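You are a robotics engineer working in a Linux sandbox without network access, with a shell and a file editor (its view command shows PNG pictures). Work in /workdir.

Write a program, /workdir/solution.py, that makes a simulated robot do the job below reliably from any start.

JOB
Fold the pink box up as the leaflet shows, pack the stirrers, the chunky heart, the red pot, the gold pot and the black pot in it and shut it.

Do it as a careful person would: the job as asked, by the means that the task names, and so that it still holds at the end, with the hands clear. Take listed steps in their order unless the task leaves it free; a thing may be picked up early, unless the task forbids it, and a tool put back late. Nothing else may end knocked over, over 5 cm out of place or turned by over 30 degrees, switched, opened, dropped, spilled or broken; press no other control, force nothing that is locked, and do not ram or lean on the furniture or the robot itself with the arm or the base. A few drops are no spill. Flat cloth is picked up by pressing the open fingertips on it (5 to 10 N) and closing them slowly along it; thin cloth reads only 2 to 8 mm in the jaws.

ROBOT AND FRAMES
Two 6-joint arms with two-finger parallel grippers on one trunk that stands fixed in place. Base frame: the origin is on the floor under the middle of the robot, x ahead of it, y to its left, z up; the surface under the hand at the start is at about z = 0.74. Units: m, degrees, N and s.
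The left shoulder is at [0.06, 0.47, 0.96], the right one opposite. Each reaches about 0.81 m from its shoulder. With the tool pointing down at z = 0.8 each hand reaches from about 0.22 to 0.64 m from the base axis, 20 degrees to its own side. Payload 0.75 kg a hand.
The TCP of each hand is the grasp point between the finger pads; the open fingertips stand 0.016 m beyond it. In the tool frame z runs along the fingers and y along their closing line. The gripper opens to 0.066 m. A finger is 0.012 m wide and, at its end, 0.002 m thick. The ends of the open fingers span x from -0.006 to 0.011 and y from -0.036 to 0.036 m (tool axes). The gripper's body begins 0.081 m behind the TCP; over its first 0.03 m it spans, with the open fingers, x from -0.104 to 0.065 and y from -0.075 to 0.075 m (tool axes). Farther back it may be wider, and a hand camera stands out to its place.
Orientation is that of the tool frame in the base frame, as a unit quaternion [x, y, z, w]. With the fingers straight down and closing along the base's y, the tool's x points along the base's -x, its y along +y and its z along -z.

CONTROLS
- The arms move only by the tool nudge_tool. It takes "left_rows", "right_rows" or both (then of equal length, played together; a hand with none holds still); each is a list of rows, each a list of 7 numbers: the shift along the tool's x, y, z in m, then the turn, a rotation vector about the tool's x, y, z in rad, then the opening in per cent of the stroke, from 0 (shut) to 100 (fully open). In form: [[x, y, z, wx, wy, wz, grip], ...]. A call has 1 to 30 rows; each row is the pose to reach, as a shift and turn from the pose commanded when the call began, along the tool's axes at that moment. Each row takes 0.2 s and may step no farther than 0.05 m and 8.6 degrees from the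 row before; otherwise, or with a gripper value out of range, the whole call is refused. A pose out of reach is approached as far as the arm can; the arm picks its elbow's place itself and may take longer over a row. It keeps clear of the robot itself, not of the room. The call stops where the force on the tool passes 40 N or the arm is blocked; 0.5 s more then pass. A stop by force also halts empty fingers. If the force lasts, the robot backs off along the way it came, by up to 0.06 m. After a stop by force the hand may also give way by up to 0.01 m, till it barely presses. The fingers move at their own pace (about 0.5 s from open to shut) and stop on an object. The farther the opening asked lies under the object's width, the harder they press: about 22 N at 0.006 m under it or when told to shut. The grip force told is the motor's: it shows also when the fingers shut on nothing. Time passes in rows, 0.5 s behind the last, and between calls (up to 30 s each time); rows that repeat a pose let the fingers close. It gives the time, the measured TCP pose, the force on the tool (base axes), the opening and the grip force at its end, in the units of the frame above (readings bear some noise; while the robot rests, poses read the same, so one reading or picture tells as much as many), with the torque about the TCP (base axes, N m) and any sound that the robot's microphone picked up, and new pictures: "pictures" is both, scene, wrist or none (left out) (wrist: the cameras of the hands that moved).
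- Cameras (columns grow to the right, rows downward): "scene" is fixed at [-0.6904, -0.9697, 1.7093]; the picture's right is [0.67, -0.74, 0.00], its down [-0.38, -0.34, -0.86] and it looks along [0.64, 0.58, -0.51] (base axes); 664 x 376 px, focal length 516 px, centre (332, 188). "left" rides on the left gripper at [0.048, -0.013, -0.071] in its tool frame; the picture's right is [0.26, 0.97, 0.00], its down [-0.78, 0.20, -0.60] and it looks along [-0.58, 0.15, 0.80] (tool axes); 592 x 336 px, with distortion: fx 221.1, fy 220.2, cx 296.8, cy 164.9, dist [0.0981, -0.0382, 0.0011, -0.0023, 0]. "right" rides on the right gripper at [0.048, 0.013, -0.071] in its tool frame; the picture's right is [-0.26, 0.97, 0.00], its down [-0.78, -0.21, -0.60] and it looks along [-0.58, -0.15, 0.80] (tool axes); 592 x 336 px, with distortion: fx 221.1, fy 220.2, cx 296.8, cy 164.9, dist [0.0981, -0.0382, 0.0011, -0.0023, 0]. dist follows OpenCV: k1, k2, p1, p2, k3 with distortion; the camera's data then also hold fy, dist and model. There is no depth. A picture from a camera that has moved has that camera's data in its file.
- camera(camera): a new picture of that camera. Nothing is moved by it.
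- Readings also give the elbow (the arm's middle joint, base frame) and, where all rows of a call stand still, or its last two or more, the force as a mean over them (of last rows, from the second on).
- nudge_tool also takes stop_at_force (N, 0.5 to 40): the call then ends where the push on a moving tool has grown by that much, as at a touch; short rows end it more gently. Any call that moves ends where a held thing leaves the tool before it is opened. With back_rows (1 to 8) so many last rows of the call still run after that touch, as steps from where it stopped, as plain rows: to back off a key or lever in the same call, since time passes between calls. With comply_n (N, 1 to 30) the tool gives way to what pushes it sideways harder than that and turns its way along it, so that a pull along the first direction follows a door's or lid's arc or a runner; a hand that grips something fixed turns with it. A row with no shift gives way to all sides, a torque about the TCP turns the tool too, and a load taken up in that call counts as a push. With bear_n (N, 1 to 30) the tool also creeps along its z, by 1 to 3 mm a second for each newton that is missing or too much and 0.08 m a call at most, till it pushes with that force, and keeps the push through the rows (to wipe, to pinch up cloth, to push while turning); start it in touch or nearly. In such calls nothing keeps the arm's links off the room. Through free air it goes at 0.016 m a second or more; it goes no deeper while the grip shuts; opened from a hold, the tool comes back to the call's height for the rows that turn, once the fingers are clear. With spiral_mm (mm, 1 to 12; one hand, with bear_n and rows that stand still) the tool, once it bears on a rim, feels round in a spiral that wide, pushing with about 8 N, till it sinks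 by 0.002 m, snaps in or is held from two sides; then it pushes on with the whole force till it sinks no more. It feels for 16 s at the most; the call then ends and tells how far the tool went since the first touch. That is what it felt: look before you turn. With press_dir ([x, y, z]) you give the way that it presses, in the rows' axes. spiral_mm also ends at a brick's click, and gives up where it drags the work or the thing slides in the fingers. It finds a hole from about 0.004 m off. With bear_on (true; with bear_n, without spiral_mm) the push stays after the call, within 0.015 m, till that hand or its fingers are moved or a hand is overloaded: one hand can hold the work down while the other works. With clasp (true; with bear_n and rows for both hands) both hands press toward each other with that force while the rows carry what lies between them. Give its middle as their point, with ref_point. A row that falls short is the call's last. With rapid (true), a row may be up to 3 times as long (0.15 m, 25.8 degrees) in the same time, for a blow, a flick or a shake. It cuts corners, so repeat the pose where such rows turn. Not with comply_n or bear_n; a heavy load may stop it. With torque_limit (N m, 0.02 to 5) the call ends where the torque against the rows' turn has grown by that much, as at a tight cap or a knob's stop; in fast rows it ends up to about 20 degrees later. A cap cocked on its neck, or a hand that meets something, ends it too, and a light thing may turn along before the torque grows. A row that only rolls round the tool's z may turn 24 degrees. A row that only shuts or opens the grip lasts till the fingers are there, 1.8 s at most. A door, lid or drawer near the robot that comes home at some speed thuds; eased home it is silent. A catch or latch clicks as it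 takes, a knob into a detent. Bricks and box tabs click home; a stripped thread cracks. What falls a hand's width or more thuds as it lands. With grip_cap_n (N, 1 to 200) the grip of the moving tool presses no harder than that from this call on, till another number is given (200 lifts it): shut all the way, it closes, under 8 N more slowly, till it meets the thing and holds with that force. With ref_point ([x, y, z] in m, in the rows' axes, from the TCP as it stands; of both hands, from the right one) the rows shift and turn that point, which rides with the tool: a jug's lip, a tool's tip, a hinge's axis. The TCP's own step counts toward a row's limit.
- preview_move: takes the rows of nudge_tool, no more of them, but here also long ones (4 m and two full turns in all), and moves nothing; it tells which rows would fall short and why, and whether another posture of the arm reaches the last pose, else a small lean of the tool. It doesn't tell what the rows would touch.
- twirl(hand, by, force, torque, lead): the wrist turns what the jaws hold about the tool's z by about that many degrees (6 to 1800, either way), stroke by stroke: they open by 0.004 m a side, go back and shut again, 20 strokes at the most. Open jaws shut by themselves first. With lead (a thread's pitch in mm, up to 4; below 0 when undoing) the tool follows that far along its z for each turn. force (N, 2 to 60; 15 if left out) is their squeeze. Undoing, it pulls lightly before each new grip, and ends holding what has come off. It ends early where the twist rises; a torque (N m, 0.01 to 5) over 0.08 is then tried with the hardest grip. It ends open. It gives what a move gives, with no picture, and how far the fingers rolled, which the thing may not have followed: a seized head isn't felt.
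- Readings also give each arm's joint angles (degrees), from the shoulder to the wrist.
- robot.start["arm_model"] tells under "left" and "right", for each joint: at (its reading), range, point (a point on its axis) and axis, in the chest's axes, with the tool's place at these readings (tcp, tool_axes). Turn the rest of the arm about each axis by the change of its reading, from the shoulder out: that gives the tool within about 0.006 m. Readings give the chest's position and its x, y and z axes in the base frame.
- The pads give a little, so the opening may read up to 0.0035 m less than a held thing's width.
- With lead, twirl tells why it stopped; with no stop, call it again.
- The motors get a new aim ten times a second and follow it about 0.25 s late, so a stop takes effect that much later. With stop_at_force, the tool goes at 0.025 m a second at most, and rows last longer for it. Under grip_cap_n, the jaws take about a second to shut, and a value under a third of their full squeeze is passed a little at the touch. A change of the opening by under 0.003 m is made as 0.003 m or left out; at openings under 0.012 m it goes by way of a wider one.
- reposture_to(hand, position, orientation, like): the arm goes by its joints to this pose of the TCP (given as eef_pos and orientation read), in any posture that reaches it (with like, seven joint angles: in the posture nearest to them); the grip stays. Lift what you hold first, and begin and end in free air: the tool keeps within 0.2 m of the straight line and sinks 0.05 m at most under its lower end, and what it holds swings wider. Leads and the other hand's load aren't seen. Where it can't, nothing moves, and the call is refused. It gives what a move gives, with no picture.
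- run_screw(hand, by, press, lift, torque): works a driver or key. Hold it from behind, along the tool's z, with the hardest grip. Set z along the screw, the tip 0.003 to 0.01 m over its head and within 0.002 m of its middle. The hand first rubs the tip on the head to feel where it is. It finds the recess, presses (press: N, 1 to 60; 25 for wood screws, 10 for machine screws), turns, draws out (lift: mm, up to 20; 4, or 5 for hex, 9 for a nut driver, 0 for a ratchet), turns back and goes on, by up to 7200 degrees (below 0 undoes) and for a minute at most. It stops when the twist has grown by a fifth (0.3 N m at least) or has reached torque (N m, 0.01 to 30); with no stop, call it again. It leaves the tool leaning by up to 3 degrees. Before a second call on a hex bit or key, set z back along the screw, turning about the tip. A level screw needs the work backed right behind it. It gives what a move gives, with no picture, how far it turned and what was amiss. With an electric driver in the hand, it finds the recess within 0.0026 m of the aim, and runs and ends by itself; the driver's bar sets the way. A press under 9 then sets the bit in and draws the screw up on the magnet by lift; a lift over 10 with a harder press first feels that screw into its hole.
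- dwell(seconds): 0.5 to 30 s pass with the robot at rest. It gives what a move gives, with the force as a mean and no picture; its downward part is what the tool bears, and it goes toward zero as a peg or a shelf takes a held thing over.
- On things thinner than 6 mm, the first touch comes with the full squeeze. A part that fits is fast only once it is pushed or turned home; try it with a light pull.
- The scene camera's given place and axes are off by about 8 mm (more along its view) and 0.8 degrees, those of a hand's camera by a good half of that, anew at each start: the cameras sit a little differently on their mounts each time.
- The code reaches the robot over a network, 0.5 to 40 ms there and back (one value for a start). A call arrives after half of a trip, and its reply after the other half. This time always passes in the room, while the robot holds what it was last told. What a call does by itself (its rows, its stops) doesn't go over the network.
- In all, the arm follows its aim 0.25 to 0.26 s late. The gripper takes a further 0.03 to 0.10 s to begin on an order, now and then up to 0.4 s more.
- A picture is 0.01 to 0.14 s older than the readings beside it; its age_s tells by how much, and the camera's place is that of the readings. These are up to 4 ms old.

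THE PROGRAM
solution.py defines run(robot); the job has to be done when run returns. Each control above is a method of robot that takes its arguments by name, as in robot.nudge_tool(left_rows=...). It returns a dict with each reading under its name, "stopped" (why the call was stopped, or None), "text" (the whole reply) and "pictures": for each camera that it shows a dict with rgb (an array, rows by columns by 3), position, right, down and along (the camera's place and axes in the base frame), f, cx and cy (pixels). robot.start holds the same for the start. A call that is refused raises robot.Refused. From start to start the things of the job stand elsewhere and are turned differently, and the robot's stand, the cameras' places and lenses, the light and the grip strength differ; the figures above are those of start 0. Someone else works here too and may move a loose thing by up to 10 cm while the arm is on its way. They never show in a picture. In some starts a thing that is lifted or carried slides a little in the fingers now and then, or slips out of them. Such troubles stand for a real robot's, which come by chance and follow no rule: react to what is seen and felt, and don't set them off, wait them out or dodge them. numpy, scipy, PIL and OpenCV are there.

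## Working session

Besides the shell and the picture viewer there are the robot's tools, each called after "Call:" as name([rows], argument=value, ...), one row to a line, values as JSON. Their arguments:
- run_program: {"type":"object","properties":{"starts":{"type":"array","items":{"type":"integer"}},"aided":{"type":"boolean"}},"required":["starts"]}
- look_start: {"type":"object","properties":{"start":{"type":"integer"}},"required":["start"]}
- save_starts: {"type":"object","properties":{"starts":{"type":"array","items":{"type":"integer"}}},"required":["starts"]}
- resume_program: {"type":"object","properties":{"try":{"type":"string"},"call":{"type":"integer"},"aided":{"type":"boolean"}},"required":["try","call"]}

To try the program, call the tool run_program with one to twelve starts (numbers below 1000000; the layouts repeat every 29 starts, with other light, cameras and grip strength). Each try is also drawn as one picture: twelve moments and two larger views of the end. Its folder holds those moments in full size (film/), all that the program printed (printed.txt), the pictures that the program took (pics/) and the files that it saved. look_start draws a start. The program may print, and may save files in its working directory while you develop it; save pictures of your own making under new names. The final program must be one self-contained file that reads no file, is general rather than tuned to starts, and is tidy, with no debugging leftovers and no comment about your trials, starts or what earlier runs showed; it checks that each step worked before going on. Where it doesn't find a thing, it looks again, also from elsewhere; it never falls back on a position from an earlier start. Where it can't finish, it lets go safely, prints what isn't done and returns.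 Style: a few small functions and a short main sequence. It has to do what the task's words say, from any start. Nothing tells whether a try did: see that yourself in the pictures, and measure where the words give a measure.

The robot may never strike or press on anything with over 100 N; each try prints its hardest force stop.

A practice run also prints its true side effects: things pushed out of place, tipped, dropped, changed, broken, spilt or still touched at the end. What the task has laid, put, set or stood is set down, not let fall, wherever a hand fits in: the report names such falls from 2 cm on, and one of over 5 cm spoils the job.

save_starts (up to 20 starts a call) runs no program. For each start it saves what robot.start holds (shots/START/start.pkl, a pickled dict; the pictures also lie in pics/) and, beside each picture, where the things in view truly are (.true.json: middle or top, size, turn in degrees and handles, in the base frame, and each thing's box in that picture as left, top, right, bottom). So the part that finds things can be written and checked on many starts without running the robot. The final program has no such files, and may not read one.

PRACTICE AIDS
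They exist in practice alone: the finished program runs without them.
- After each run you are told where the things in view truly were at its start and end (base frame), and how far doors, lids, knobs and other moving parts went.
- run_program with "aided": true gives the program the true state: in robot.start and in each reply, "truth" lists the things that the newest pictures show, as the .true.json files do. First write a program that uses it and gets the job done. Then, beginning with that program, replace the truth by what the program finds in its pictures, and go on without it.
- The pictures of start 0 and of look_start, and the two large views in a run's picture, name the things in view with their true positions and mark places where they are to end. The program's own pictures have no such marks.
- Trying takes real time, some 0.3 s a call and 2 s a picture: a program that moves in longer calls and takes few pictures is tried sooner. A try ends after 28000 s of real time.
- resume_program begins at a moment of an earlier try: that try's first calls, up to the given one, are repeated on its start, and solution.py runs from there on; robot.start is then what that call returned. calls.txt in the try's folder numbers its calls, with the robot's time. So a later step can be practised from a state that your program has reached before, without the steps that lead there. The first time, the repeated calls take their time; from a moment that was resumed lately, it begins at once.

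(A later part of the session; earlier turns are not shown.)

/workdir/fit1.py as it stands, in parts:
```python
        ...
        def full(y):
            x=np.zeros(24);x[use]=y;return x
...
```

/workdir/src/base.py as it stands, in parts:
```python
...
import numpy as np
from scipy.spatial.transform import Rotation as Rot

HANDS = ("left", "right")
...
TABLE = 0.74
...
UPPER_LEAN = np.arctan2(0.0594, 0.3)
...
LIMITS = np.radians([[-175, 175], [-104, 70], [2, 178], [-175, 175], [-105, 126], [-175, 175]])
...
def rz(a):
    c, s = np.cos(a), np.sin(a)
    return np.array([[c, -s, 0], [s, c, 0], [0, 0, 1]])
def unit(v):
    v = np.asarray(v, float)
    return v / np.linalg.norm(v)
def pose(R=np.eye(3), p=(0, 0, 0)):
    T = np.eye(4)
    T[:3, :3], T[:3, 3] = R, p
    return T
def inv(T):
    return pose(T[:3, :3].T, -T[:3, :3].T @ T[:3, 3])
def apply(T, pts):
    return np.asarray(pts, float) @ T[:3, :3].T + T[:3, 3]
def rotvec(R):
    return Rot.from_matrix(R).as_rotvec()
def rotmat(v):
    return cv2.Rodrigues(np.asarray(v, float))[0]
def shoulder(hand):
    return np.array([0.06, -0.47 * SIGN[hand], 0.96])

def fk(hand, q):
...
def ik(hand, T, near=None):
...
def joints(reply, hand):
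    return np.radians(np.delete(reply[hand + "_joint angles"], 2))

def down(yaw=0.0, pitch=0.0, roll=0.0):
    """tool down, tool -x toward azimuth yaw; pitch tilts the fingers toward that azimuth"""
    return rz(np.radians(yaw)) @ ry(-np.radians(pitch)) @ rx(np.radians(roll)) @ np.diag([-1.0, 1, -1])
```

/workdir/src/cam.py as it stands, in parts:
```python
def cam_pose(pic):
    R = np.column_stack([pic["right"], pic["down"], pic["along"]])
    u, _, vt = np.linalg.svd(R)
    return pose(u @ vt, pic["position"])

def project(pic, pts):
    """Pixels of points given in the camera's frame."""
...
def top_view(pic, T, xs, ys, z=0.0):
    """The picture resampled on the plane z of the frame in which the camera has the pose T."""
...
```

View /workdir/tmp/m.png

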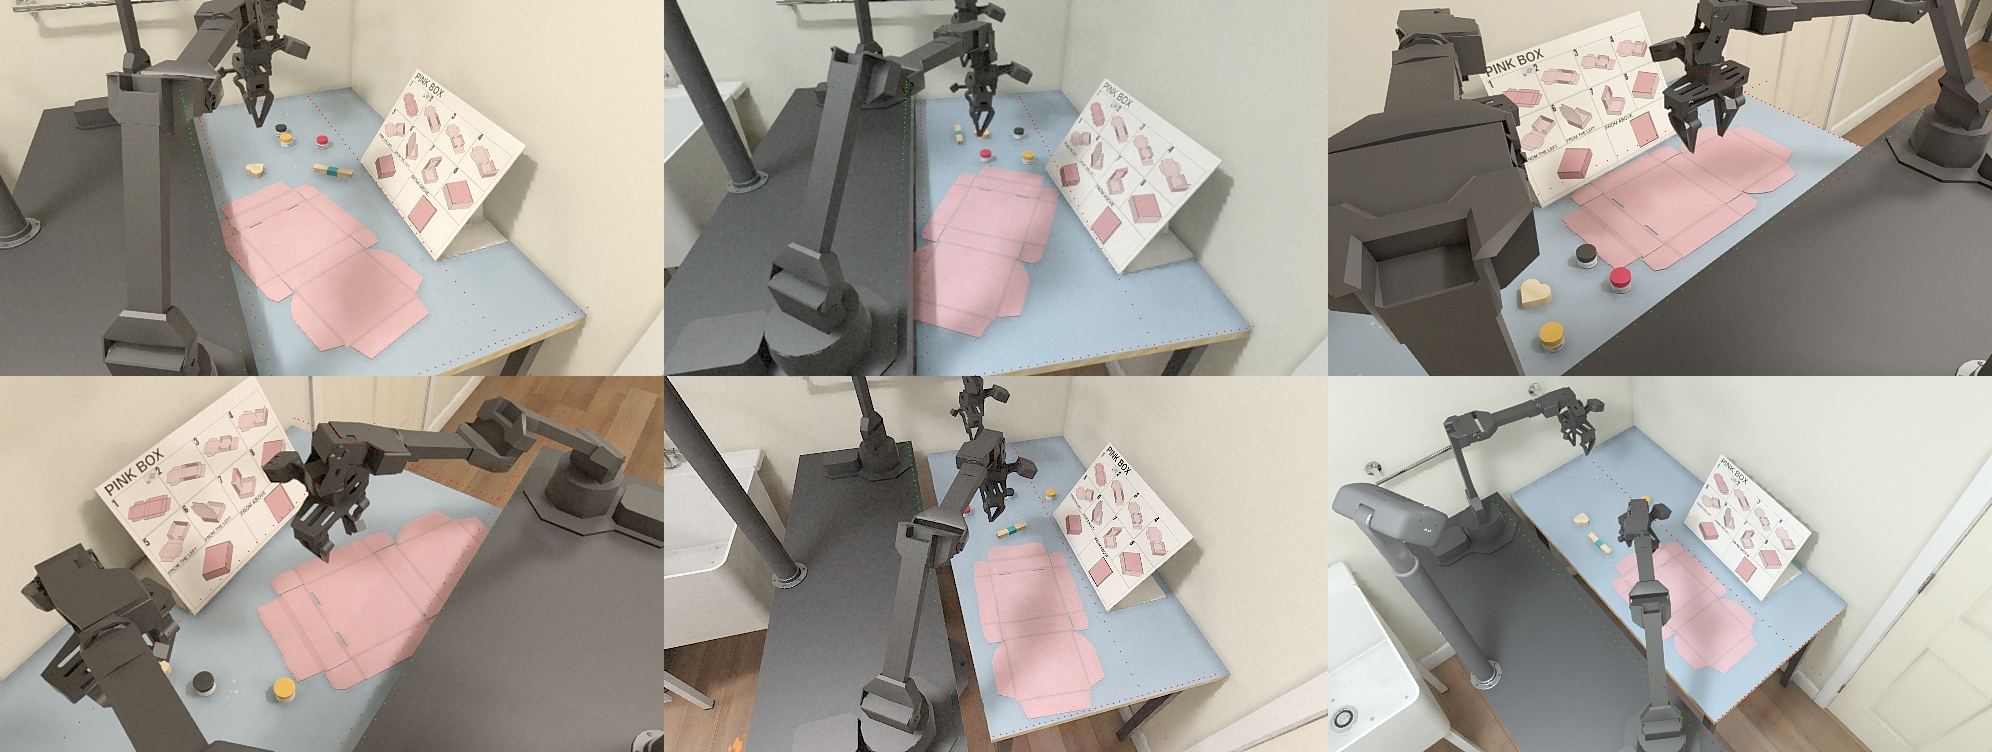

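View /workdir/tmp/m2.png

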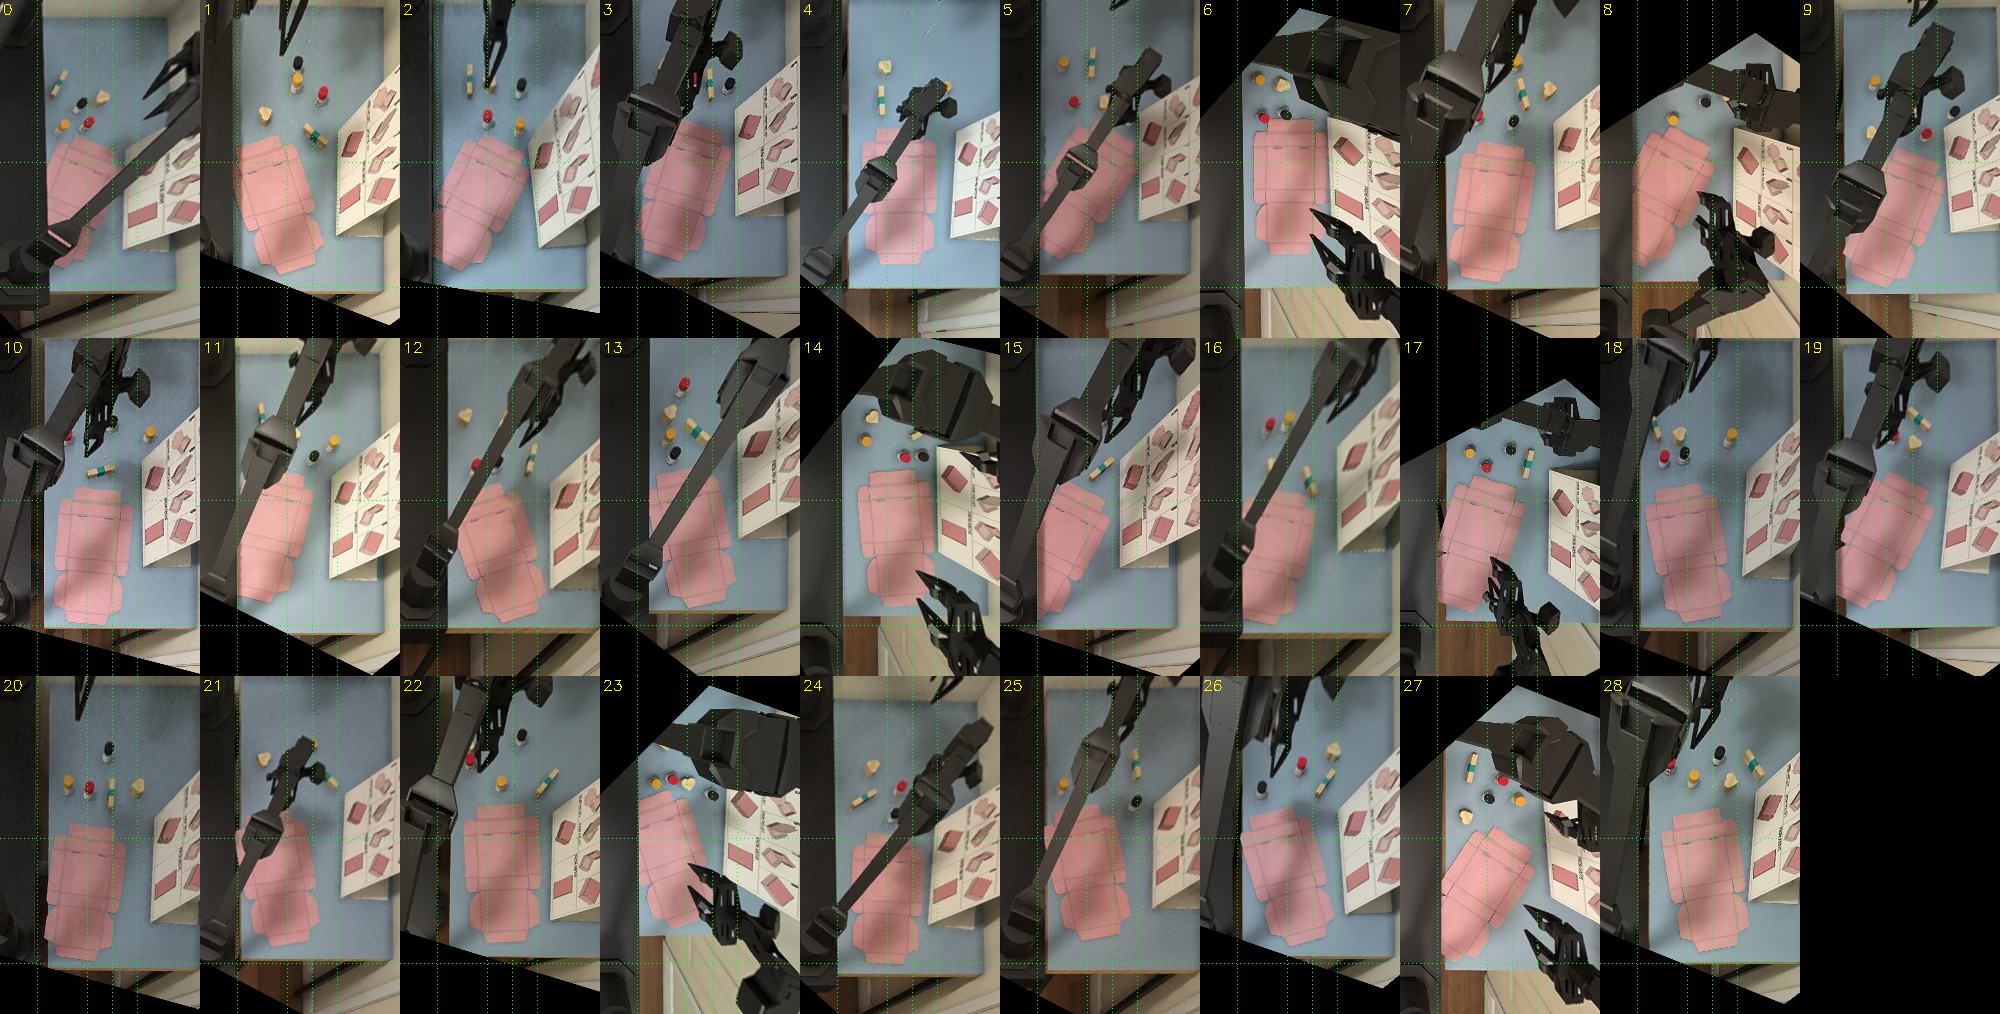

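```bash
cd /workdir
cat > src/arm.py <<'E'

# ---------------------------------------------------------------- arms
STROKE = 0.066
TIP = np.array([0.004, 0.0, 0.016])
FRICTION = np.radians([0.22, 0.62, 0.3, 0.1, 0.15, 0.35])
DROOP = np.radians([0, 0, 0.4, 0, -0.2, 0])

class Trouble(Exception):
    """A step that cannot be carried out."""

def twist(x):
    return pose(rotmat(x[:3]), x[3:6])

def blend(A, B, t):
    return pose(A[:3, :3] @ rotmat(t * rotvec(A[:3, :3].T @ B[:3, :3])), A[:3, 3] + t * (B[:3, 3] - A[:3, 3]))

def apart(A, B):
    return np.linalg.norm(A[:3, 3] - B[:3, 3]), np.linalg.norm(rotvec(A[:3, :3].T @ B[:3, :3]))

def read_pose(reply, hand):
    return pose(Rot.from_quat(reply[hand + "_orientation"]).as_matrix(), reply[hand + "_eef_pos"])

def leverage(hand, q):
    """How far the weight of the arm acts from the shoulder, the elbow and the wrist."""
    fore = np.sin(q[1] + q[2])
    wrist = fore * np.cos(q[4]) + np.cos(q[1] + q[2]) * np.sin(q[4]) * np.cos(q[3])
    return np.array([0, 0.5 * np.sin(q[1] + UPPER_LEAN) + 0.5 * fore - 0.8, fore - 0.9, 0, wrist, 0])

def true_joints(hand, q, error):
    return q + error[:6] + np.array([0, error[6], error[7], 0, error[8], 0]) * leverage(hand, q)

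class Arm:
    """One arm: its calibration, its last command and its last reading."""

    def __init__(self, hand, start):
        self.hand = hand
        self.error = np.zeros(15)
        self.mount = inv(read_pose(start, hand)) @ cam_pose(start["pictures"][hand])
        self.grip = STROKE
        self.note(start)
        self.restart()

    def note(self, reply):
        self.read, self.q = read_pose(reply, self.hand), joints(reply, self.hand)
        self.gap = reply[self.hand + "_finger_gap"]
        self.force = np.array(reply[self.hand + "_contact_force"])

    def restart(self):
        """The command has been set to the measured pose."""
        self.cmd, self.aim, self.aim_q, self.lead = self.read, self.tool(), self.q, np.zeros(6)

    def correction(self, q, error=None):
        return fk(self.hand, true_joints(self.hand, q, self.error if error is None else error)) @ inv(fk(self.hand, q))

    def tool(self):
        return self.correction(self.q) @ self.read

    def motors(self, T):
        q = ik(self.hand, T)
        if q is not None:
            q = q - (true_joints(self.hand, q - self.error[:6], self.error) - q + self.error[:6])
        return q

    def reaches(self, T, margin=0.04):
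        q = self.motors(T)
        return q is not None and bool(np.all(q > LIMITS[:, 0] + margin) and np.all(q < LIMITS[:, 1] - margin)) and q[2] > 0.3 and q[4] > 0.12

    def commands(self, path):
        """Commanded poses for a path of true poses, leading each joint by its friction."""
        out = []
        for T in path:
            q = self.motors(T)
            if q is None:
                raise Trouble(f"the {self.hand} arm does not reach {T[:3, 3].round(3)}")
            self.lead = np.clip(self.lead + (q - self.aim_q) / np.radians(0.15), -1, 1)
            self.aim, self.aim_q = T, q
            out.append(fk(self.hand, q + self.lead * FRICTION - DROOP))
        return out

class Rig:
    """The robot with both arms."""

    def __init__(self, robot):
        self.robot = robot
        self.reply = robot.start
        self.left, self.right = self.arms = [Arm(hand, robot.start) for hand in HANDS]

    def call(self, name, **args):
        self.reply = getattr(self.robot, name)(**args)
        for arm in self.arms:
            if arm.hand + "_eef_pos" in self.reply:
                arm.note(self.reply)
        return self.reply

    def send(self, plans, **options):
        """Plays lists of (commanded pose, opening), one per arm; tells whether they ran to their end."""
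        count = max(len(p) for p in plans.values())
        for first in range(0, count, 30):
            args = {}
            for arm, plan in plans.items():
                part = (plan + plan[-1:] * count)[first:min(first + 30, count)]
                steps = [(inv(arm.cmd) @ T, gap) for T, gap in part]
                args[arm.hand + "_rows"] = [[*map(float, D[:3, 3]), *map(float, rotvec(D[:3, :3])), float(np.clip(100 * gap / STROKE, 0, 100))] for D, gap in steps]
                arm.cmd, arm.grip = part[-1]
            if self.call("nudge_tool", **args, **options)["stopped"]:
                for arm in plans:
                    arm.restart()
                return False
        return True

    def move(self, paths, speed=0.03, gaps=None, **options):
        """Leads the arms through their lists of true poses, at most `speed` metres a row."""
        legs = max(len(p) for p in paths.values())
        ways = {arm: [arm.aim] + list(p) + list(p[-1:]) * (legs - len(p)) for arm, p in paths.items()}
        dense = {arm: [] for arm in ways}
        for i in range(legs):
            spans = [apart(w[i], w[i + 1]) for w in ways.values()]
            n = int(max(max(d / min(speed, 0.034), a / min(0.115, 12 * speed)) for d, a in spans)) + 1
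            for arm, w in ways.items():
                dense[arm] += [blend(w[i], w[i + 1], (k + 1) / n) for k in range(n)]
        return self.send({arm: [(T, (gaps or {}).get(arm, arm.grip)) for T in arm.commands(p)] for arm, p in dense.items()}, **options)

    def go(self, arm, *poses, gap=None, **options):
        return self.move({arm: poses}, gaps=None if gap is None else {arm: gap}, **options)

    def jump(self, arm, T):
        """Goes to a pose in free air by the joints, which also makes the command known exactly."""
        q = arm.motors(T)
        arm.cmd = fk(arm.hand, q - DROOP)
        self.call("reposture_to", hand=arm.hand, position=arm.cmd[:3, 3].tolist(), orientation=Rot.from_matrix(arm.cmd[:3, :3]).as_quat().tolist(), like=np.degrees(np.insert(q, 2, 0)).tolist())
        arm.aim, arm.aim_q, arm.lead = T, q, np.zeros(6)

    def look(self, source):
        """A picture with the pose of its camera as the motors tell it."""
        pic = self.call("camera", camera=getattr(source, "hand", source))["pictures"][getattr(source, "hand", source)]
        return View(pic, source if isinstance(source, Arm) else None)

class View:
    def __init__(self, pic, arm):
        self.pic, self.arm, self.told = pic, arm, cam_pose(pic)
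        self.q = None if arm is None else arm.q
        self.gap = None if arm is None else arm.gap
        rgb = pic["rgb"].astype(np.float32)
        self.red, self.value = rgb[..., 0] - rgb[..., 1], rgb.max(2)

    def camera(self, error=None):
        if self.arm is None:
            return self.told @ twist(SCENE_ERROR if error is None else error)
        error = self.arm.error if error is None else error
        return self.arm.correction(self.q, error) @ self.told @ twist(error[9:])

    def pixels(self, T, pts):
        return project(self.pic, apply(inv(T), pts))

SCENE_ERROR = np.zeros(6)
E
cat > src/calib.py <<'E'

# ---------------------------------------------------------------- the flat blank and the calibration on it
CARD = 0.0026
HALF_OUTLINE = np.array([
    (0, -193.8), (34, -193.8), (38, -196.7), (66, -196.7), (70, -193.8), (91.6, -193.8), (93.6, -144.4), (100, -143.2),
    (135.7, -143.2), (145.8, -123.2), (145.8, -86), (147.7, -83), (147.7, 83), (145.8, 86), (145.8, 122.4), (135.7, 142.3),
    (100, 142.3), (97, 144.5), (111.2, 153), (124.4, 170.3), (135.2, 191.5), (135.2, 278), (92.4, 294.8), (87.7, 300.7),
    (75.6, 344.1), (0, 344.1)]) / 1000
OUTLINE = np.vstack([HALF_OUTLINE[:-1], HALF_OUTLINE[:0:-1] * [-1, 1]])
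FINGER_LINES = np.array([[(-0.8, 32.9, 16), (8.9, 32.9, 15.9)], [(-14.6, 36.5, -24), (-0.8, 32.9, 16)], [(8.9, 35.1, 16), (17.2, 51.5, -24)]]) / 1000

def along_lines(lines, spacing):
    """Points spread over line segments, with the segments' directions."""
    pts, dirs = [], []
    for a, b in lines:
        n = int(np.linalg.norm(b - a) / spacing)
        pts += [a + (b - a) * (i + 1) / (n + 1) for i in range(n)]
        dirs += [unit(b - a)] * n
    return np.array(pts), np.array(dirs)

RIM = np.c_[OUTLINE, np.full(len(OUTLINE), CARD)]
RIM_EDGES = along_lines([(a, b) for a, b in zip(RIM, np.roll(RIM, -1, 0)) if np.linalg.norm(b - a) > 0.015], 0.005)
FINGER_EDGES = along_lines([*FINGER_LINES, *(FINGER_LINES[:, ::-1] * [1, -1, 1])], 0.002)

def cross_lines(view, T, edges, reach):
    """Pixel lines across projected edges, running from their left to their right side."""
    pts, dirs = edges
    uv = view.pixels(T, pts)
    t = view.pixels(T, pts + dirs * 1e-3) - uv
    t /= np.linalg.norm(t, axis=1, keepdims=True) + 1e-9
    normal = np.c_[-t[:, 1], t[:, 0]]
    steps = np.arange(-reach - 6, reach + 6.01, 0.5)
    xy = (uv[:, None] + steps[:, None] * normal[:, None]).astype(np.float32)
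    local = apply(inv(T), pts)
    h, w = view.value.shape
    inside = (local[:, 2] > 0.03) & (np.hypot(local[:, 0], local[:, 1]) < 1.5 * local[:, 2]) & np.all((uv > 5) & (uv < [w - 6, h - 6]), 1)
    return xy, normal, steps, inside

def sample(image, xy):
    return cv2.remap(image, xy[..., 0], xy[..., 1], cv2.INTER_LINEAR, borderMode=cv2.BORDER_REPLICATE)

def peaks(strength, allowed, xy):
    """The strongest allowed peak on each line, to a fraction of a pixel, and its strength."""
    top = allowed & (strength >= np.roll(strength, 1, 1)) & (strength > np.roll(strength, -1, 1))
    score = np.where(top, strength, 0)
    i, k = score.argmax(1).clip(1, strength.shape[1] - 2), np.arange(len(xy))
    a, b, c = strength[k, i - 1], strength[k, i], strength[k, i + 1]
    shift = np.clip(0.5 * (a - c) / np.minimum(a - 2 * b + c, -1e-6), -1, 1)
    return xy[k, i] + shift[:, None] * (xy[k, i + 1] - xy[k, i]), score[k, i]

def match_rim(view, T, reach):
    """Finds the blank's outline, pink inside and lit but not pink outside; T is the camera in the box's frame."""
    xy, normal, steps, inside = cross_lines(view, T, RIM_EDGES, reach)
    red, value = sample(view.red, xy), sample(view.value, xy)
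    within, beyond = np.roll(value, 6, 1), np.roll(value, -10, 1)
    allowed = (beyond > 0.35 * within) & (np.roll(red, 6, 1) > 0.12 * within) & (np.roll(red, -10, 1) < 0.06 * beyond) & (np.abs(steps) <= reach)
    found, strength = peaks(-ndimage.gaussian_filter1d(red, 2, axis=1, order=1), allowed, xy)
    ok = inside & (strength > 1.2)
    return RIM_EDGES[0][ok], found[ok], normal[ok]

def match_fingers(view, T, reach):
    """Finds the dark open fingers; T is the camera in the tool's frame."""
    xy, normal, steps, inside = cross_lines(view, T, FINGER_EDGES, reach)
    value = sample(view.value, xy)[:, ::-1]
    found, strength = peaks(ndimage.gaussian_filter1d(value, 2, axis=1, order=1), (np.roll(value, 7, 1) < 75) & (np.abs(steps) <= reach), xy[:, ::-1])
    ok = inside & (strength > 4)
    return FINGER_EDGES[0][ok], found[ok], normal[ok]

def misfit(view, T, match):
    pts, found, normal = match
    return ((view.pixels(T, pts) - found) * normal).sum(1)

def solve(residuals, spread, scale, start=None):
    """Robust least squares with a normal prior of the given spread around zero."""
    x = np.zeros(len(spread)) if start is None else np.array(start, float)
    for _ in range(5):
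        r = residuals(x)
        J = np.column_stack([(residuals(x + 1e-3 * s * e) - r) * 1e3 for s, e in zip(spread, np.eye(len(x)))])
        z = x / spread
        for _ in range(6):
            w = 1 / (scale**2 + (r + J @ (z - x / spread))**2) / 4
            z = np.linalg.solve(J.T @ (w[:, None] * J) + np.eye(len(x)), J.T @ (w * (J @ (x / spread) - r)))
        done, x = np.abs(z - x / spread).max() < 0.02, z * spread
        if done:
            break
    return x

def flat(x, y, yaw):
    return pose(rz(yaw), [x, y, TABLE])

def planar(T):
    return np.array([T[0, 3], T[1, 3], np.arctan2(T[1, 0], T[0, 0]) % (2 * np.pi)])

def search_blank(view, near=None):
    """The best place of the blank's shape among the pink and blue of a picture, and its score."""
    cell = 0.004
    xs, ys = np.arange(-0.1, 0.9, cell), np.arange(-0.7, 0.5, cell)
    rgb, ok = top_view(view.pic, view.camera(), xs, ys, TABLE + CARD)
    r, g, b = np.moveaxis(rgb.astype(np.float32) + 1, 2, 0)
    lit = ok & (np.maximum(r, b) > 50)
    pink = lit & (r > 1.15 * g) & (b > 0.72 * g)
    evidence = pink.astype(np.float32) - (lit & (r < 1.03 * g) & (b > 0.9 * r))
    best, half = (-np.inf, None), 100
    for yaw in np.radians(np.arange(110, 251, 3)):
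        shape = np.zeros((2 * half + 1,) * 2, np.uint8)
        cv2.fillPoly(shape, [np.round(OUTLINE @ rz(yaw)[:2, :2].T / cell + half).astype(np.int32)], 1)
        kernel = 2 * shape.astype(np.float32) - cv2.dilate(shape, np.ones((17, 17), np.uint8))
        score = cv2.filter2D(evidence, -1, kernel, borderType=cv2.BORDER_CONSTANT)
        if near is not None:
            score -= 3e4 * ((xs[None] - near[0, 3])**2 + (ys[:, None] - near[1, 3])**2) + 1e3 * apart(flat(0, 0, yaw), near)[1]**2
        i, j = np.unravel_index(score.argmax(), score.shape)
        best = max(best, (score[i, j], flat(xs[j], ys[i], yaw)), key=lambda found: found[0])
    return best[1], best[0] * cell**2 / cv2.contourArea(OUTLINE.astype(np.float32))

def fit_rim(view, box, reaches=(24, 14, 8, 5, 3)):
    """Matches the outline with the camera left free; None unless the fit is close."""
    T = inv(box) @ view.camera()
    for reach in reaches:
        match = match_rim(view, T, reach)
        if len(match[0]) < 30:
            return None
        T = T @ twist(solve(lambda x: misfit(view, T @ twist(x), match), np.array([0.04] * 3 + [0.006] * 3) * reach / 12, reach / 8))
    close = np.abs(misfit(view, T, match)) < 0.8
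    return tuple(part[close] for part in match) if close.mean() > 0.8 and close.sum() > 40 else None

ARM_SPREAD = np.r_[np.radians([1, 1, 1, 3, 3, 3, 1, 0.7, 0.5, 0.4, 0.4, 0.4]), [0.004] * 3]

def fit_mount(view):
    """Finds the fingers in a hand's picture, which tells how its camera sits."""
    arm, x = view.arm, np.zeros(6)
    for reach in (26, 16, 8, 4, 3):
        match = match_fingers(view, arm.mount @ twist(x), reach)
        x = solve(lambda x: misfit(view, arm.mount @ twist(x), match), ARM_SPREAD[9:], reach / 10, x)
    close = np.abs(misfit(view, arm.mount @ twist(x), match)) < 0.5
    return (tuple(part[close] for part in match), x) if close.sum() > 55 else None

def adjust(rig, boxes, rims, fingers):
    """Fits both arms' errors and the places of the blank to all matched pictures at once."""
    def residuals(x):
        errors = {rig.left: x[:15], rig.right: x[15:30]}
        places = [inv(B @ pose(rz(d[2]), [d[0], d[1], 0])) for B, d in zip(boxes, x[30:].reshape(-1, 3))]
        return np.concatenate([misfit(v, places[k] @ v.camera(errors[v.arm]), m) for v, k, m in rims]
                              + [2 * misfit(v, v.arm.mount @ twist(errors[v.arm][9:]), m) for v, m in fingers])
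    spread = np.r_[ARM_SPREAD, ARM_SPREAD, [0.1, 0.1, 0.3] * len(boxes)]
    x = np.r_[rig.left.error, rig.right.error, np.zeros(3 * len(boxes))]
    for scale in (5, 0.7):
        x = solve(residuals, spread, scale, x)
    rig.left.error, rig.right.error = x[:15], x[15:30]
    for arm in rig.arms:
        arm.aim = fk(arm.hand, true_joints(arm.hand, arm.aim_q, arm.error))
    boxes[:] = [B @ pose(rz(d[2]), [d[0], d[1], 0]) for B, d in zip(boxes, x[30:].reshape(-1, 3))]
    return [np.median(np.abs(misfit(v, inv(boxes[k]) @ v.camera(), m))) for v, k, m in rims]

def viewpoint(arm, target, yaw, pitch, distance, roll=0.0):
    """The pose from which the hand's camera sees a point above its fingers; drawn back till the arm reaches it."""
    R = down(yaw, pitch, roll)
    T = pose(R, target - R @ (unit([-0.36, 0, 0.93]) * distance + arm.mount[:3, 3]))
    for _ in range(30):
        if ik(arm.hand, T) is not None and ik(arm.hand, T)[2] > 0.55:
            break
        T[:2, 3] += 0.01 * unit(shoulder(arm.hand)[:2] - T[:2, 3])
    return T

LOOKS = {
    "right": [((0, 0.0), 0, -8, 0.32, 0), ((0, 0.2), -25, -12, 0.25, 0), ((0.02, 0.14), 90, 10, 0.25, 0), ((0.02, -0.02), 120, 15, 0.22, 15), ((0, -0.08), 70, 0, 0.2, -15), ((0.06, 0.1), 40, 25, 0.2, 0)],
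    "left": [((0, -0.1), -75, 0, 0.3, 0), ((0, -0.1), -20, 0, 0.25, -15), ((0, -0.13), -80, 0, 0.18, 0), ((0, 0.0), -80, 30, 0.27, 0), ((0.02, -0.12), -135, 5, 0.24, 15)]}
PARK = {"left": pose(down(-45), [0.3, 0.27, 0.98]), "right": pose(down(45), [0.3, -0.3, 1.0])}

def calibrate(rig):
    start = rig.robot.start["pictures"]
    scene = View(start["scene"], None)
    found = [search_blank(scene), search_blank(View(start["right"], rig.right))]
    boxes = [max(found, key=lambda f: f[1])[0]]
    rims, fingers = [], []
    for arm in (rig.right, rig.left):
        for i, (spot, yaw, pitch, distance, roll) in enumerate(LOOKS[arm.hand]):
            T = viewpoint(arm, apply(boxes[0], [*spot, 0]), yaw, pitch, distance, roll)
            if not arm.reaches(T):
                continue
            rig.jump(arm, T) if i == 0 else rig.go(arm, T, T, T)
            view = rig.look(arm)
            mount = fit_mount(view)
            if mount and not any(v.arm is arm for v, _ in fingers):
                fingers.append((view, mount[0]))
                arm.error[9:] = mount[1]
            match = fit_rim(view, boxes[0], (10, 6, 4, 3)) if sum(v.arm is arm for v, _, _ in rims) > 1 else None
            match = match or fit_rim(view, search_blank(view, boxes[0])[0])
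            if match:
                rims.append((view, 0, match))
                e = adjust(rig, boxes, rims, fingers)
            log("look", arm.hand, i, bool(mount), match and len(match[0]), np.round(e, 2), planar(boxes[0]).round(4))
        rig.go(arm, PARK[arm.hand])
    return boxes[0]
E
sed -i 's/^from scipy.spatial.transform import Rotation as Rot/from scipy import ndimage\nfrom scipy.spatial.transform import Rotation as Rot/' src/base.py
cat > src/devrun.py <<'E'

# ---------------------------------------------------------------- DEV
import os, traceback
LOGF = []
def log(*a):
    LOGF.append(" ".join(str(x) for x in a))
np.set_printoptions(precision=4, suppress=True, linewidth=200)
class Proxy:
    def __init__(s, robot, n=0):
        s.robot, s.n, s.start, s.Refused, s.last, s.hist = robot, n, robot.start, robot.Refused, robot.start, []
    def __getattr__(s, name):
        def f(**kw):
            s.n += 1
            r = s.last = getattr(s.robot, name)(**kw)
            if r.get("stopped"): log("STOP", s.n, r["stopped"][:150])
            for l in r["text"].split("\n"):
                if any(w in l for w in ("sound", "click", "thud", "heard", "short", "clear")): log("  !", s.n, l[:200])
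            s.hist.append((s.n, name, {k: v for k, v in r.items() if k != "pictures"}))
            return r
        return f
TRUTH = {}
def tru(rig, tag=""):
    t = rig.robot.last.get("truth") or []
    TRUTH.update({x["name"].replace("pink box ", ""): x for x in t})
    short = lambda n: "".join(w[0] for w in n.split()[2:]).upper() if len(n.split()) > 3 else n.split()[-1]
    b = TRUTH.get("pink box")
    log(f"[{rig.robot.n}]", tag, b and (b["centre"], b["yaw"], b["tilt"]), " ".join(f"{short(x['name'])}={x['now']:.0f}" for x in sorted(t, key=lambda x: x["name"]) if "now" in x and abs(x["now"]) > 0.6))
def true_box(rig):
    b = TRUTH["pink box"]
    return flat(*b["centre"][:2], np.radians(b["yaw"]))
def snapshot(rig, name, **state):
    robot, rig.robot = rig.robot, None
    pickle.dump((robot.n, rig, SCENE_ERROR, TRUTH, state), open(f"state_{name}.pkl", "wb"))
    rig.robot = robot
    log("SNAP", name, robot.n)
def run(robot):
    import sys, types
    mod = sys.modules.setdefault(Arm.__module__, types.ModuleType(Arm.__module__))
    for k, v in list(globals().items()):
        if isinstance(v, type): setattr(mod, k, v)
    t0 = time.time()
    robot = Proxy(robot)
    try:
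        if RESUME:
            robot.n, rig, SCENE_ERROR[:], t, state = pickle.load(open(RESUME, "rb"))
            TRUTH.update(t)
            rig.robot = robot
        else:
            rig, state = Rig(robot), {}
        experiment(rig, **state)
    except Exception:
        log(traceback.format_exc()); print(traceback.format_exc()[-600:])
    log("real", round(time.time() - t0), "cpu", round(time.process_time()))
    open("log.txt", "w").write("\n".join(LOGF) + "\n")
    pickle.dump(robot.hist, open("hist.pkl", "wb"))
E
cat > build.sh <<'E'
#!/bin/bash
# usage: build.sh exp [resume-state]
cd /workdir
{ for f in $(cat src/ORDER); do cat src/$f.py; done; cat src/devrun.py src/$1.py; if [ -n "$2" ]; then echo "RESUME='/workdir/runs/$2.pkl'"; else echo "RESUME=None"; fi; } > solution.py
python3 -m py_compile solution.py
E
chmod +x build.sh; echo "base cam arm calib" > src/ORDER
cat > src/e3.py <<'E'
def experiment(rig):
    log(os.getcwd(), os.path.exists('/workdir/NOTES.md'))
    tru(rig)
    box=calibrate(rig)
    log('box',planar(box),planar(true_box(rig)))
    for a in rig.arms: log(np.degrees(a.error[:12]).round(2),a.error[12:]*1e3)
    snapshot(rig,'cal',box=box)
E
./build.sh e3
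cat > dev.py <<'E'
import json,glob,sys,os
from PIL import Image
for f in open('/workdir/src/ORDER').read().split():
    exec(open(f'/workdir/src/{f}.py').read())
np.set_printoptions(precision=4,suppress=True,linewidth=200)
log=print
def truth(s):
    allt={}
    for c in ['scene','left','right']:
        for t in json.load(open(f'/workdir/shots/{s}/pics/000_{c}.true.json'))['things']: allt[t['name']]=t
    return allt
def truebox(s):
    t=truth(s)
    b=t['pink box']
    a=np.array(t['pink box right side']['centre'])-np.array(t['pink box left side']['centre']) if 'pink box left side' in t and 'pink box right side' in t else None
    yaw=np.arctan2(a[1],a[0]) if a is not None else np.radians(b['yaw'])
    return pose(rz(yaw),[*b['centre'][:2],TABLE])
def start(s): return pickle.load(open(f'/workdir/shots/{s}/start.pkl','rb'))
E
python3 - <<'E'
exec(open('dev.py').read())
for s in range(0,40):
    st=start(s);arms=[Arm(h,st) for h in HANDS];B=planar(truebox(s));out=[]
    for v in [View(st['pictures']['scene'],None),View(st['pictures']['right'],arms[1])]:
        t=time.time();T,sc=search_blank(v);m=fit_rim(v,T)
        out+=[((planar(T)-B)*[1e3,1e3,57]).round(),round(sc,2),m and len(m[0])]
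    print(s,*out,[ (lambda m:m and len(m[0][0]))(fit_mount(View(st['pictures'][a.hand],a))) for a in arms])
print(time.time()-t)
E
```

```text
0 [-41. -27.   1.] 0.79 106 [7. 5. 1.] 0.96 142 [94, 92]
1 [-3. -4. -1.] 1.35 270 [-11.  16.  -1.] 0.99 179 [89, 94]
2 [ 1.  0. -1.] 1.35 256 [ 5.  8. -1.] 0.89 144 [92, 94]
3 [-4.  7.  2.] 1.29 244 [-24.   3.   2.] 0.98 208 [89, 94]
4 [20. 14. -1.] 1.04 245 [12. -2. -1.] 1.02 198 [94, 94]
5 [12. 23.  1.] 1.03 213 [16. 19.  1.] 0.98 152 [93, 93]
6 [-10.  11.   0.] 1.27 224 [ -6. -13.   0.] 0.96 201 [94, 92]
7 [10. 12. -0.] 1.36 287 [14.  8.  3.] 1.13 234 [94, 94]
8 [-10.  -8.  -0.] 1.13 189 [-2. 16. -0.] 0.72 124 [94, 91]
9 [  5. -11.   0.] 1.14 201 [ 1.  1. -3.] 1.16 236 [93, 93]
10 [-7.  4.  1.] 1.35 293 [13.  0.  1.] 1.01 180 [93, 94]
11 [ -9. -23.   1.] 1.01 169 [ -9. -19.  -5.] 1.06 177 [91, 94]
12 [ 8.  6. -1.] 1.3 226 [ 4. -2. -4.] 0.96 182 [94, 94]
13 [11. 27. -1.] 1.08 221 [-33.  15.  -1.] 0.97 188 [93, 94]
14 [ 3. -1.  1.] 1.33 282 [-1. -1.  1.] 1.08 237 [87, 94]
15 [7. 1. 0.] 0.96 150 [ 3. -7.  6.] 0.7 130 [92, 92]
16 [-18. -20.  -1.] 1.07 161 [ 26. -24.   2.] 0.98 None [93, 91]
17 [ 1. 16. -2.] 1.2 173 [ 25. -44.   7.] 0.97 None [94, 93]
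18 [-20.   6.   0.] 1.39 293 [ 8. 14. -3.] 1.11 243 [94, 90]
19 [ 3.  2. -0.] 1.24 186 [ -1. -22.  -0.] 1.16 177 [94, 92]
20 [10. -5.  0.] 1.29 235 [-18.   7.   3.] 1.02 172 [94, 94]
21 [-19. -22.   1.] 1.1 206 [ 13. -26.   1.] 0.95 176 [92, 94]
22 [24. -6. -1.] 1.39 295 [  0. -14.  -1.] 1.19 247 [94, 94]
23 [-27.  19.   2.] 1.1 159 [17. -9.  2.] 0.96 179 [93, 93]
24 [-53. -34.   2.] 1.14 238 [  3. -14.   2.] 0.96 219 [93, 94]
25 [ 11. -21.   1.] 1.24 214 [-9. 11.  1.] 1.06 191 [93, 90]
26 [-12.  -6.   1.] 1.36 275 [ 4. 10.  1.] 0.91 201 [93, 94]
27 [  4. -12.  -1.] 1.23 212 [16. -8. -1.] 1.04 160 [92, 94]
28 [25. 23. -2.] 1.35 296 [ 5. 19.  1.] 1.03 228 [94, 93]
29 [11. -3.  1.] 1.05 243 [7. 5. 1.] 1.11 215 [94, 94]
30 [ 9. -8. -1.] 1.24 217 [-15.  20.  -1.] 0.84 164 [92, 93]
31 [  9. -24.   2.] 1.19 203 [ 9. 12. -1.] 0.94 156 [91, 94]
32 [ 32. -21.  -1.] 1.0 241 [-12.   3.   2.] 0.89 220 [94, 94]
33 [-12.   6.  -1.] 1.08 235 [16. -6. -1.] 1.09 235 [89, 94]
34 [-4. 11.  0.] 1.43 258 [12. 23.  0.] 1.1 202 [93, 92]
35 [-10. -13.   0.] 1.37 296 [-10.  -5.   0.] 0.92 162 [91, 93]
36 [-2. -4. -0.] 1.35 285 [22.  8.  3.] 1.19 243 [92, 94]
37 [-18.   0.  -0.] 1.02 169 [-6.  8. -0.] 0.82 126 [92, 93]
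38 [2. 9. 0.] 1.37 279 [-6.  5. -3.] 1.15 238 [94, 94]
39 [-15. -16.   1.] 1.33 271 [  9. -12.   1.] 1.11 215 [93, 94]
0.3081533908843994
```

Call:
run_program(starts=[11], aided=true)

```text
start 11: the program ran to its end; ended at 37 s after 24 calls; force stops 0; side effects: none; picture: runs/007_start11/film.png
truly, at the start (base frame, m): pink box middle [0.345, -0.037, 0.741], turned 166.0 degrees; stirrers middle [0.307, 0.361, 0.748], turned 99.0 degrees; pink box inside top [0.344, -0.039, 0.743], turned 166.0 degrees; chunky heart middle [0.427, 0.291, 0.749], turned -54.0 degrees; red pot middle [0.362, 0.205, 0.755], turned 173.0 degrees; gold pot middle [0.585, 0.246, 0.755], turned 53.0 degrees; black pot middle [0.507, 0.189, 0.755], turned -34.0 degrees; pink box right side middle [0.226, -0.008, 0.741], turned to 0.0 degrees (shut 90.0, open 0.0); pink box right front ear middle [0.254, 0.101, 0.741], turned to -0.0 degrees (shut 90.0, open 0.0); pink box front wall middle [0.372, 0.072, 0.741], turned to -0.0 degrees (shut 90.0, open 0.0); pink box right back ear middle [0.199, -0.116, 0.741], turned to 0.0 degrees (shut 90.0, open 0.0); pink box back wall middle [0.318, -0.146, 0.741], turned to -0.0 degrees (shut 90.0, open 0.0); pink box wall top middle [0.379, 0.1, 0.741], turned to -0.0 degrees (shut 90.0, open 0.0); pink box inner wall middle [0.386, 0.127, 0.741], turned to -0.0 degrees (shut 90.0, open 0.0); pink box left side middle [0.463, -0.067, 0.741], turned to 0.0 degrees (shut 90.0, open 0.0); pink box left front ear middle [0.49, 0.042, 0.741], turned to -0.0 degrees (shut 90.0, open 0.0)
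truly, at the end (base frame, m): pink box middle [0.345, -0.037, 0.741], turned 166.0 degrees; stirrers middle [0.307, 0.361, 0.748], turned 99.0 degrees; pink box inside top [0.344, -0.039, 0.743], turned 166.0 degrees; chunky heart middle [0.427, 0.291, 0.749], turned -54.0 degrees; red pot middle [0.362, 0.205, 0.755], turned 173.0 degrees; gold pot middle [0.585, 0.246, 0.755], turned 53.0 degrees; black pot middle [0.507, 0.189, 0.755], turned -34.0 degrees; pink box lid middle [0.292, -0.25, 0.741], turned to -0.0 degrees (shut 90.0, open 0.0); pink box lid flap middle [0.267, -0.349, 0.741], turned to 0.0 degrees (shut 90.0, open 0.0); pink box left lid wing middle [0.399, -0.28, 0.741], turned to 0.0 degrees (shut 90.0, open 0.0); pink box inner wall middle [0.386, 0.127, 0.741], turned to -0.0 degrees (shut 90.0, open 0.0); pink box right lid wing middle [0.182, -0.226, 0.741], turned to 0.0 degrees (shut 90.0, open 0.0); pink box right front ear middle [0.254, 0.101, 0.741], turned to -0.0 degrees (shut 90.0, open 0.0); pink box back wall middle [0.318, -0.146, 0.741], turned to -0.0 degrees (shut 90.0, open 0.0); pink box wall top middle [0.379, 0.1, 0.741], turned to -0.0 degrees (shut 90.0, open 0.0); pink box front wall middle [0.372, 0.072, 0.741], turned to -0.0 degrees (shut 90.0, open 0.0)
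truly, parts that move: pink box right side turns from 90 (shut) to 0 (open) degrees: 0 at the start, 0 to 0 on the way, 0 at the end; pink box right front ear turns from 90 (shut) to 0 (open) degrees: -0 at the start, -0 to -0 on the way, -0 at the end; pink box front wall turns from 90 (shut) to 0 (open) degrees: -0 at the start, -0 to -0 on the way, -0 at the end; pink box right back ear turns from 90 (shut) to 0 (open) degrees: 0 at the start, 0 to 0 on the way, 0 at the end; pink box back wall turns from 90 (shut) to 0 (open) degrees: -0 at the start, -0 to -0 on the way, -0 at the end; pink box wall top turns from 90 (shut) to 0 (open) degrees: -0 at the start, -0 to -0 on the way, -0 at the end; pink box inner wall turns from 90 (shut) to 0 (open) degrees: -0 at the start, -0 to -0 on the way, -0 at the end; pink box left side turns from 90 (shut) to 0 (open) degrees: 0 at the start, 0 to 0 on the way, 0 at the end
```

```bash
cd /workdir; cat $(ls -d runs/*_start* | tail -1)/log.txt
```

```text
/workdir/runs/007_start11 True
[0]  ([0.345, -0.037, 0.741], 166.0, 0) 
look right 0 True 141 [0.06] [ 0.3521 -0.0426  2.8086]
look right 1 True 81 [0.06 0.07] [ 0.3509 -0.0415  2.8846]
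look right 2 True 148 [0.1  0.1  0.09] [ 0.3511 -0.0425  2.8851]
look right 3 True 84 [0.11 0.09 0.09 0.13] [ 0.3522 -0.0417  2.8865]
look right 4 True 73 [0.13 0.16 0.11 0.15 0.34] [ 0.3522 -0.0417  2.884 ]
look right 5 True 99 [0.15 0.13 0.1  0.17 0.36 0.11] [ 0.3519 -0.0422  2.8836]
look left 0 True 179 [0.15 0.13 0.1  0.17 0.37 0.11 0.07] [ 0.3445 -0.037   2.9014]
look left 1 True 85 [0.15 0.13 0.1  0.17 0.37 0.11 0.11 0.14] [ 0.3425 -0.0358  2.9057]
look left 2 True 121 [0.15 0.12 0.1  0.17 0.37 0.11 0.1  0.23 0.13] [ 0.3426 -0.0362  2.905 ]
look left 3 True 145 [0.15 0.13 0.1  0.17 0.37 0.11 0.1  0.3  0.15 0.08] [ 0.3437 -0.0364  2.9034]
look left 4 True 130 [0.18 0.19 0.12 0.16 0.34 0.12 0.12 0.15 0.15 0.16 0.13] [ 0.3446 -0.0354  2.9037]
box [ 0.3446 -0.0354  2.9037] [ 0.345  -0.037   2.8972]
[ 0.26 -0.1   0.19 -0.86  0.38 -0.47  0.    0.23 -0.35 -0.31  0.1   0.05] [ 1.0524 -1.3453 -2.5011]
[ 1.11 -0.04 -0.09 -1.54 -0.9  -4.3  -0.16  0.    0.04  0.1   0.12  0.27] [-0.8293 -3.5323 11.0906]
SNAP cal 24
real 22 cpu 5
```

```bash
cd /workdir; cat > src/hands.py <<'E'

# ---------------------------------------------------------------- hand poses
def hand_at(frame, tip, pointing, closing, offset=0.0):
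    """The tool pose that puts a fingertip, `offset` along the closing line from the middle, on a point of the frame."""
    z = unit(pointing)
    y = unit(closing - z * np.dot(closing, z))
    R = np.column_stack([np.cross(y, z), y, z])
    return frame @ pose(R, np.asarray(tip, float) - R @ (TIP + [0, offset, 0]))

def slant(toward, degrees):
    """Down, leaning so that the tip goes toward a level direction."""
    a = np.radians(degrees)
    return np.sin(a) * unit([toward[0], toward[1], 0]) + [0, 0, -np.cos(a)]

def raised(T, height):
    return pose(T[:3, :3], T[:3, 3] + [0, 0, height])

def tip_of(arm, frame, offset=0.0):
    return apply(inv(frame) @ arm.tool(), TIP + [0, offset, 0])
E
echo "base cam arm calib hands" > src/ORDER
cat > src/e4.py <<'E'
def experiment(rig, box):
    L,R=rig.arms
    X,Y,Z=np.eye(3)
    def show(tag,arm,off=0,pic=None):
        if pic: rig.look(pic)
        log(tag,'tip',(tip_of(arm,box,off)*1e3).round(1),'aim',(apply(inv(box)@arm.aim,TIP+[0,off,0])*1e3).round(1),'F',arm.force)
        tru(rig)
    H=hand_at(box,[0.02,-0.06,CARD],slant([-0.2,1],40),X)
    log(np.degrees(L.motors(H)))
    rig.go(L,raised(H,0.1),raised(H,0.015),gap=0);show('L above',L)
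    rig.go(L,raised(H,-0.008),speed=0.005);show('L press',L)
    f=0.033
    def P(x,z,lean=10): return hand_at(box,[x,0.04,z],slant(X,lean),-X,f)
    log(np.degrees(R.motors(P(-0.155,0))))
    rig.go(R,P(-0.156,0.12),P(-0.156,0.015));show('R above',R,f,R)
    rig.go(R,P(-0.156,-0.002),speed=0.004);show('R down',R,f,R)
    rig.go(R,P(-0.144,-0.001),speed=0.003);show('R in',R,f,R)
    def arc(a,r): return P(-0.0965-r*np.cos(np.radians(a)),0.001+r*np.sin(np.radians(a)))
    for a in (10,20,40):
        rig.go(R,arc(a-5,0.047),arc(a,0.047),speed=0.003);show(f'arc {a}',R,f,R)
    snapshot(rig,'a',box=box)
    rig.go(R,arc(50,0.044),arc(60,0.04),speed=0.004);show(f'arc 60',R,f,R)
    for top in (90,120,150):
        rig.go(R,arc(top-15,0.036),arc(top,0.036),speed=0.005);show(f'arc {top}',R,f,L)
        rig.go(R,arc(top-15,0.038),arc(top-30,0.045),arc(top-45,0.06),arc(top-70,0.07),speed=0.008);show(f'back',R,f,L)
        rig.call('dwell',seconds=3);show('dwell',R,f)
        rig.go(R,arc(20,0.07),arc(20,0.04),*[arc(a,0.036) for a in range(30,top,10)],speed=0.008)
E
./build.sh e4 007_start11/state_cal
```

```text
(no output)
```

Call:
resume_program(try="007_start11", call=24, aided=true)

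```text
start 11: the program ran to its end; ended at 96 s after 34 calls; force stops 0; side effects: kit box is still touched; picture: runs/008_start11/film.png
truly, at the start (base frame, m): pink box middle [0.345, -0.037, 0.741], turned 166.0 degrees; stirrers middle [0.307, 0.361, 0.748], turned 99.0 degrees; pink box inside top [0.344, -0.039, 0.743], turned 166.0 degrees; chunky heart middle [0.427, 0.291, 0.749], turned -54.0 degrees; red pot middle [0.362, 0.205, 0.755], turned 173.0 degrees; gold pot middle [0.585, 0.246, 0.755], turned 53.0 degrees; black pot middle [0.507, 0.189, 0.755], turned -34.0 degrees; pink box right side middle [0.226, -0.008, 0.741], turned to 0.0 degrees (shut 90.0, open 0.0); pink box right front ear middle [0.254, 0.101, 0.741], turned to -0.0 degrees (shut 90.0, open 0.0); pink box front wall middle [0.372, 0.072, 0.741], turned to -0.0 degrees (shut 90.0, open 0.0); pink box right back ear middle [0.199, -0.116, 0.741], turned to 0.0 degrees (shut 90.0, open 0.0); pink box back wall middle [0.318, -0.146, 0.741], turned to -0.0 degrees (shut 90.0, open 0.0); pink box wall top middle [0.379, 0.1, 0.741], turned to -0.0 degrees (shut 90.0, open 0.0); pink box inner wall middle [0.386, 0.127, 0.741], turned to -0.0 degrees (shut 90.0, open 0.0); pink box left side middle [0.463, -0.067, 0.741], turned to 0.0 degrees (shut 90.0, open 0.0); pink box left front ear middle [0.49, 0.042, 0.741], turned to -0.0 degrees (shut 90.0, open 0.0)
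truly, at the end (base frame, m): pink box middle [0.345, -0.042, 0.741], turned 164.0 degrees; stirrers middle [0.307, 0.361, 0.748], turned 99.0 degrees; pink box inside top [0.344, -0.043, 0.743], turned 164.0 degrees; chunky heart middle [0.427, 0.291, 0.749], turned -54.0 degrees; gold pot middle [0.585, 0.246, 0.755], turned 53.0 degrees; black pot middle [0.507, 0.189, 0.755], turned -34.0 degrees; pink box front wall middle [0.375, 0.066, 0.741], turned to 0.0 degrees (shut 90.0, open 0.0); pink box wall top middle [0.383, 0.094, 0.742], turned to -0.0 degrees (shut 90.0, open 0.0); pink box back wall middle [0.314, -0.15, 0.741], turned to 0.0 degrees (shut 90.0, open 0.0); pink box left side middle [0.462, -0.075, 0.741], turned to 0.0 degrees (shut 90.0, open 0.0); pink box right front ear middle [0.258, 0.1, 0.742], turned to 0.0 degrees (shut 90.0, open 0.0); pink box inner wall middle [0.391, 0.122, 0.742], turned to -0.0 degrees (shut 90.0, open 0.0); pink box left back ear middle [0.432, -0.182, 0.742], turned to 0.0 degrees (shut 90.0, open 0.0); pink box right side middle [0.227, -0.009, 0.741], turned to 0.0 degrees (shut 90.0, open 0.0); pink box left front ear middle [0.493, 0.034, 0.742], turned to 0.0 degrees (shut 90.0, open 0.0); pink box right back ear middle [0.197, -0.116, 0.742], turned to 0.0 degrees (shut 90.0, open 0.0)
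truly, parts that move: pink box right side turns from 90 (shut) to 0 (open) degrees: 0 at the start, 0 to 0 on the way, 0 at the end; pink box right front ear turns from 90 (shut) to 0 (open) degrees: -0 at the start, -0 to -0 on the way, 0 at the end; pink box front wall turns from 90 (shut) to 0 (open) degrees: -0 at the start, -0 to -0 on the way, 0 at the end; pink box right back ear turns from 90 (shut) to 0 (open) degrees: 0 at the start, 0 to 0 on the way, 0 at the end; pink box back wall turns from 90 (shut) to 0 (open) degrees: -0 at the start, -0 to 0.4 on the way, 0 at the end; pink box wall top turns from 90 (shut) to 0 (open) degrees: -0 at the start, -0 to -0 on the way, -0 at the end; pink box inner wall turns from 90 (shut) to 0 (open) degrees: -0 at the start, -0 to -0 on the way, -0 at the end; pink box left side turns from 90 (shut) to 0 (open) degrees: 0 at the start, 0 to 2.4 on the way, 0 at the end
```

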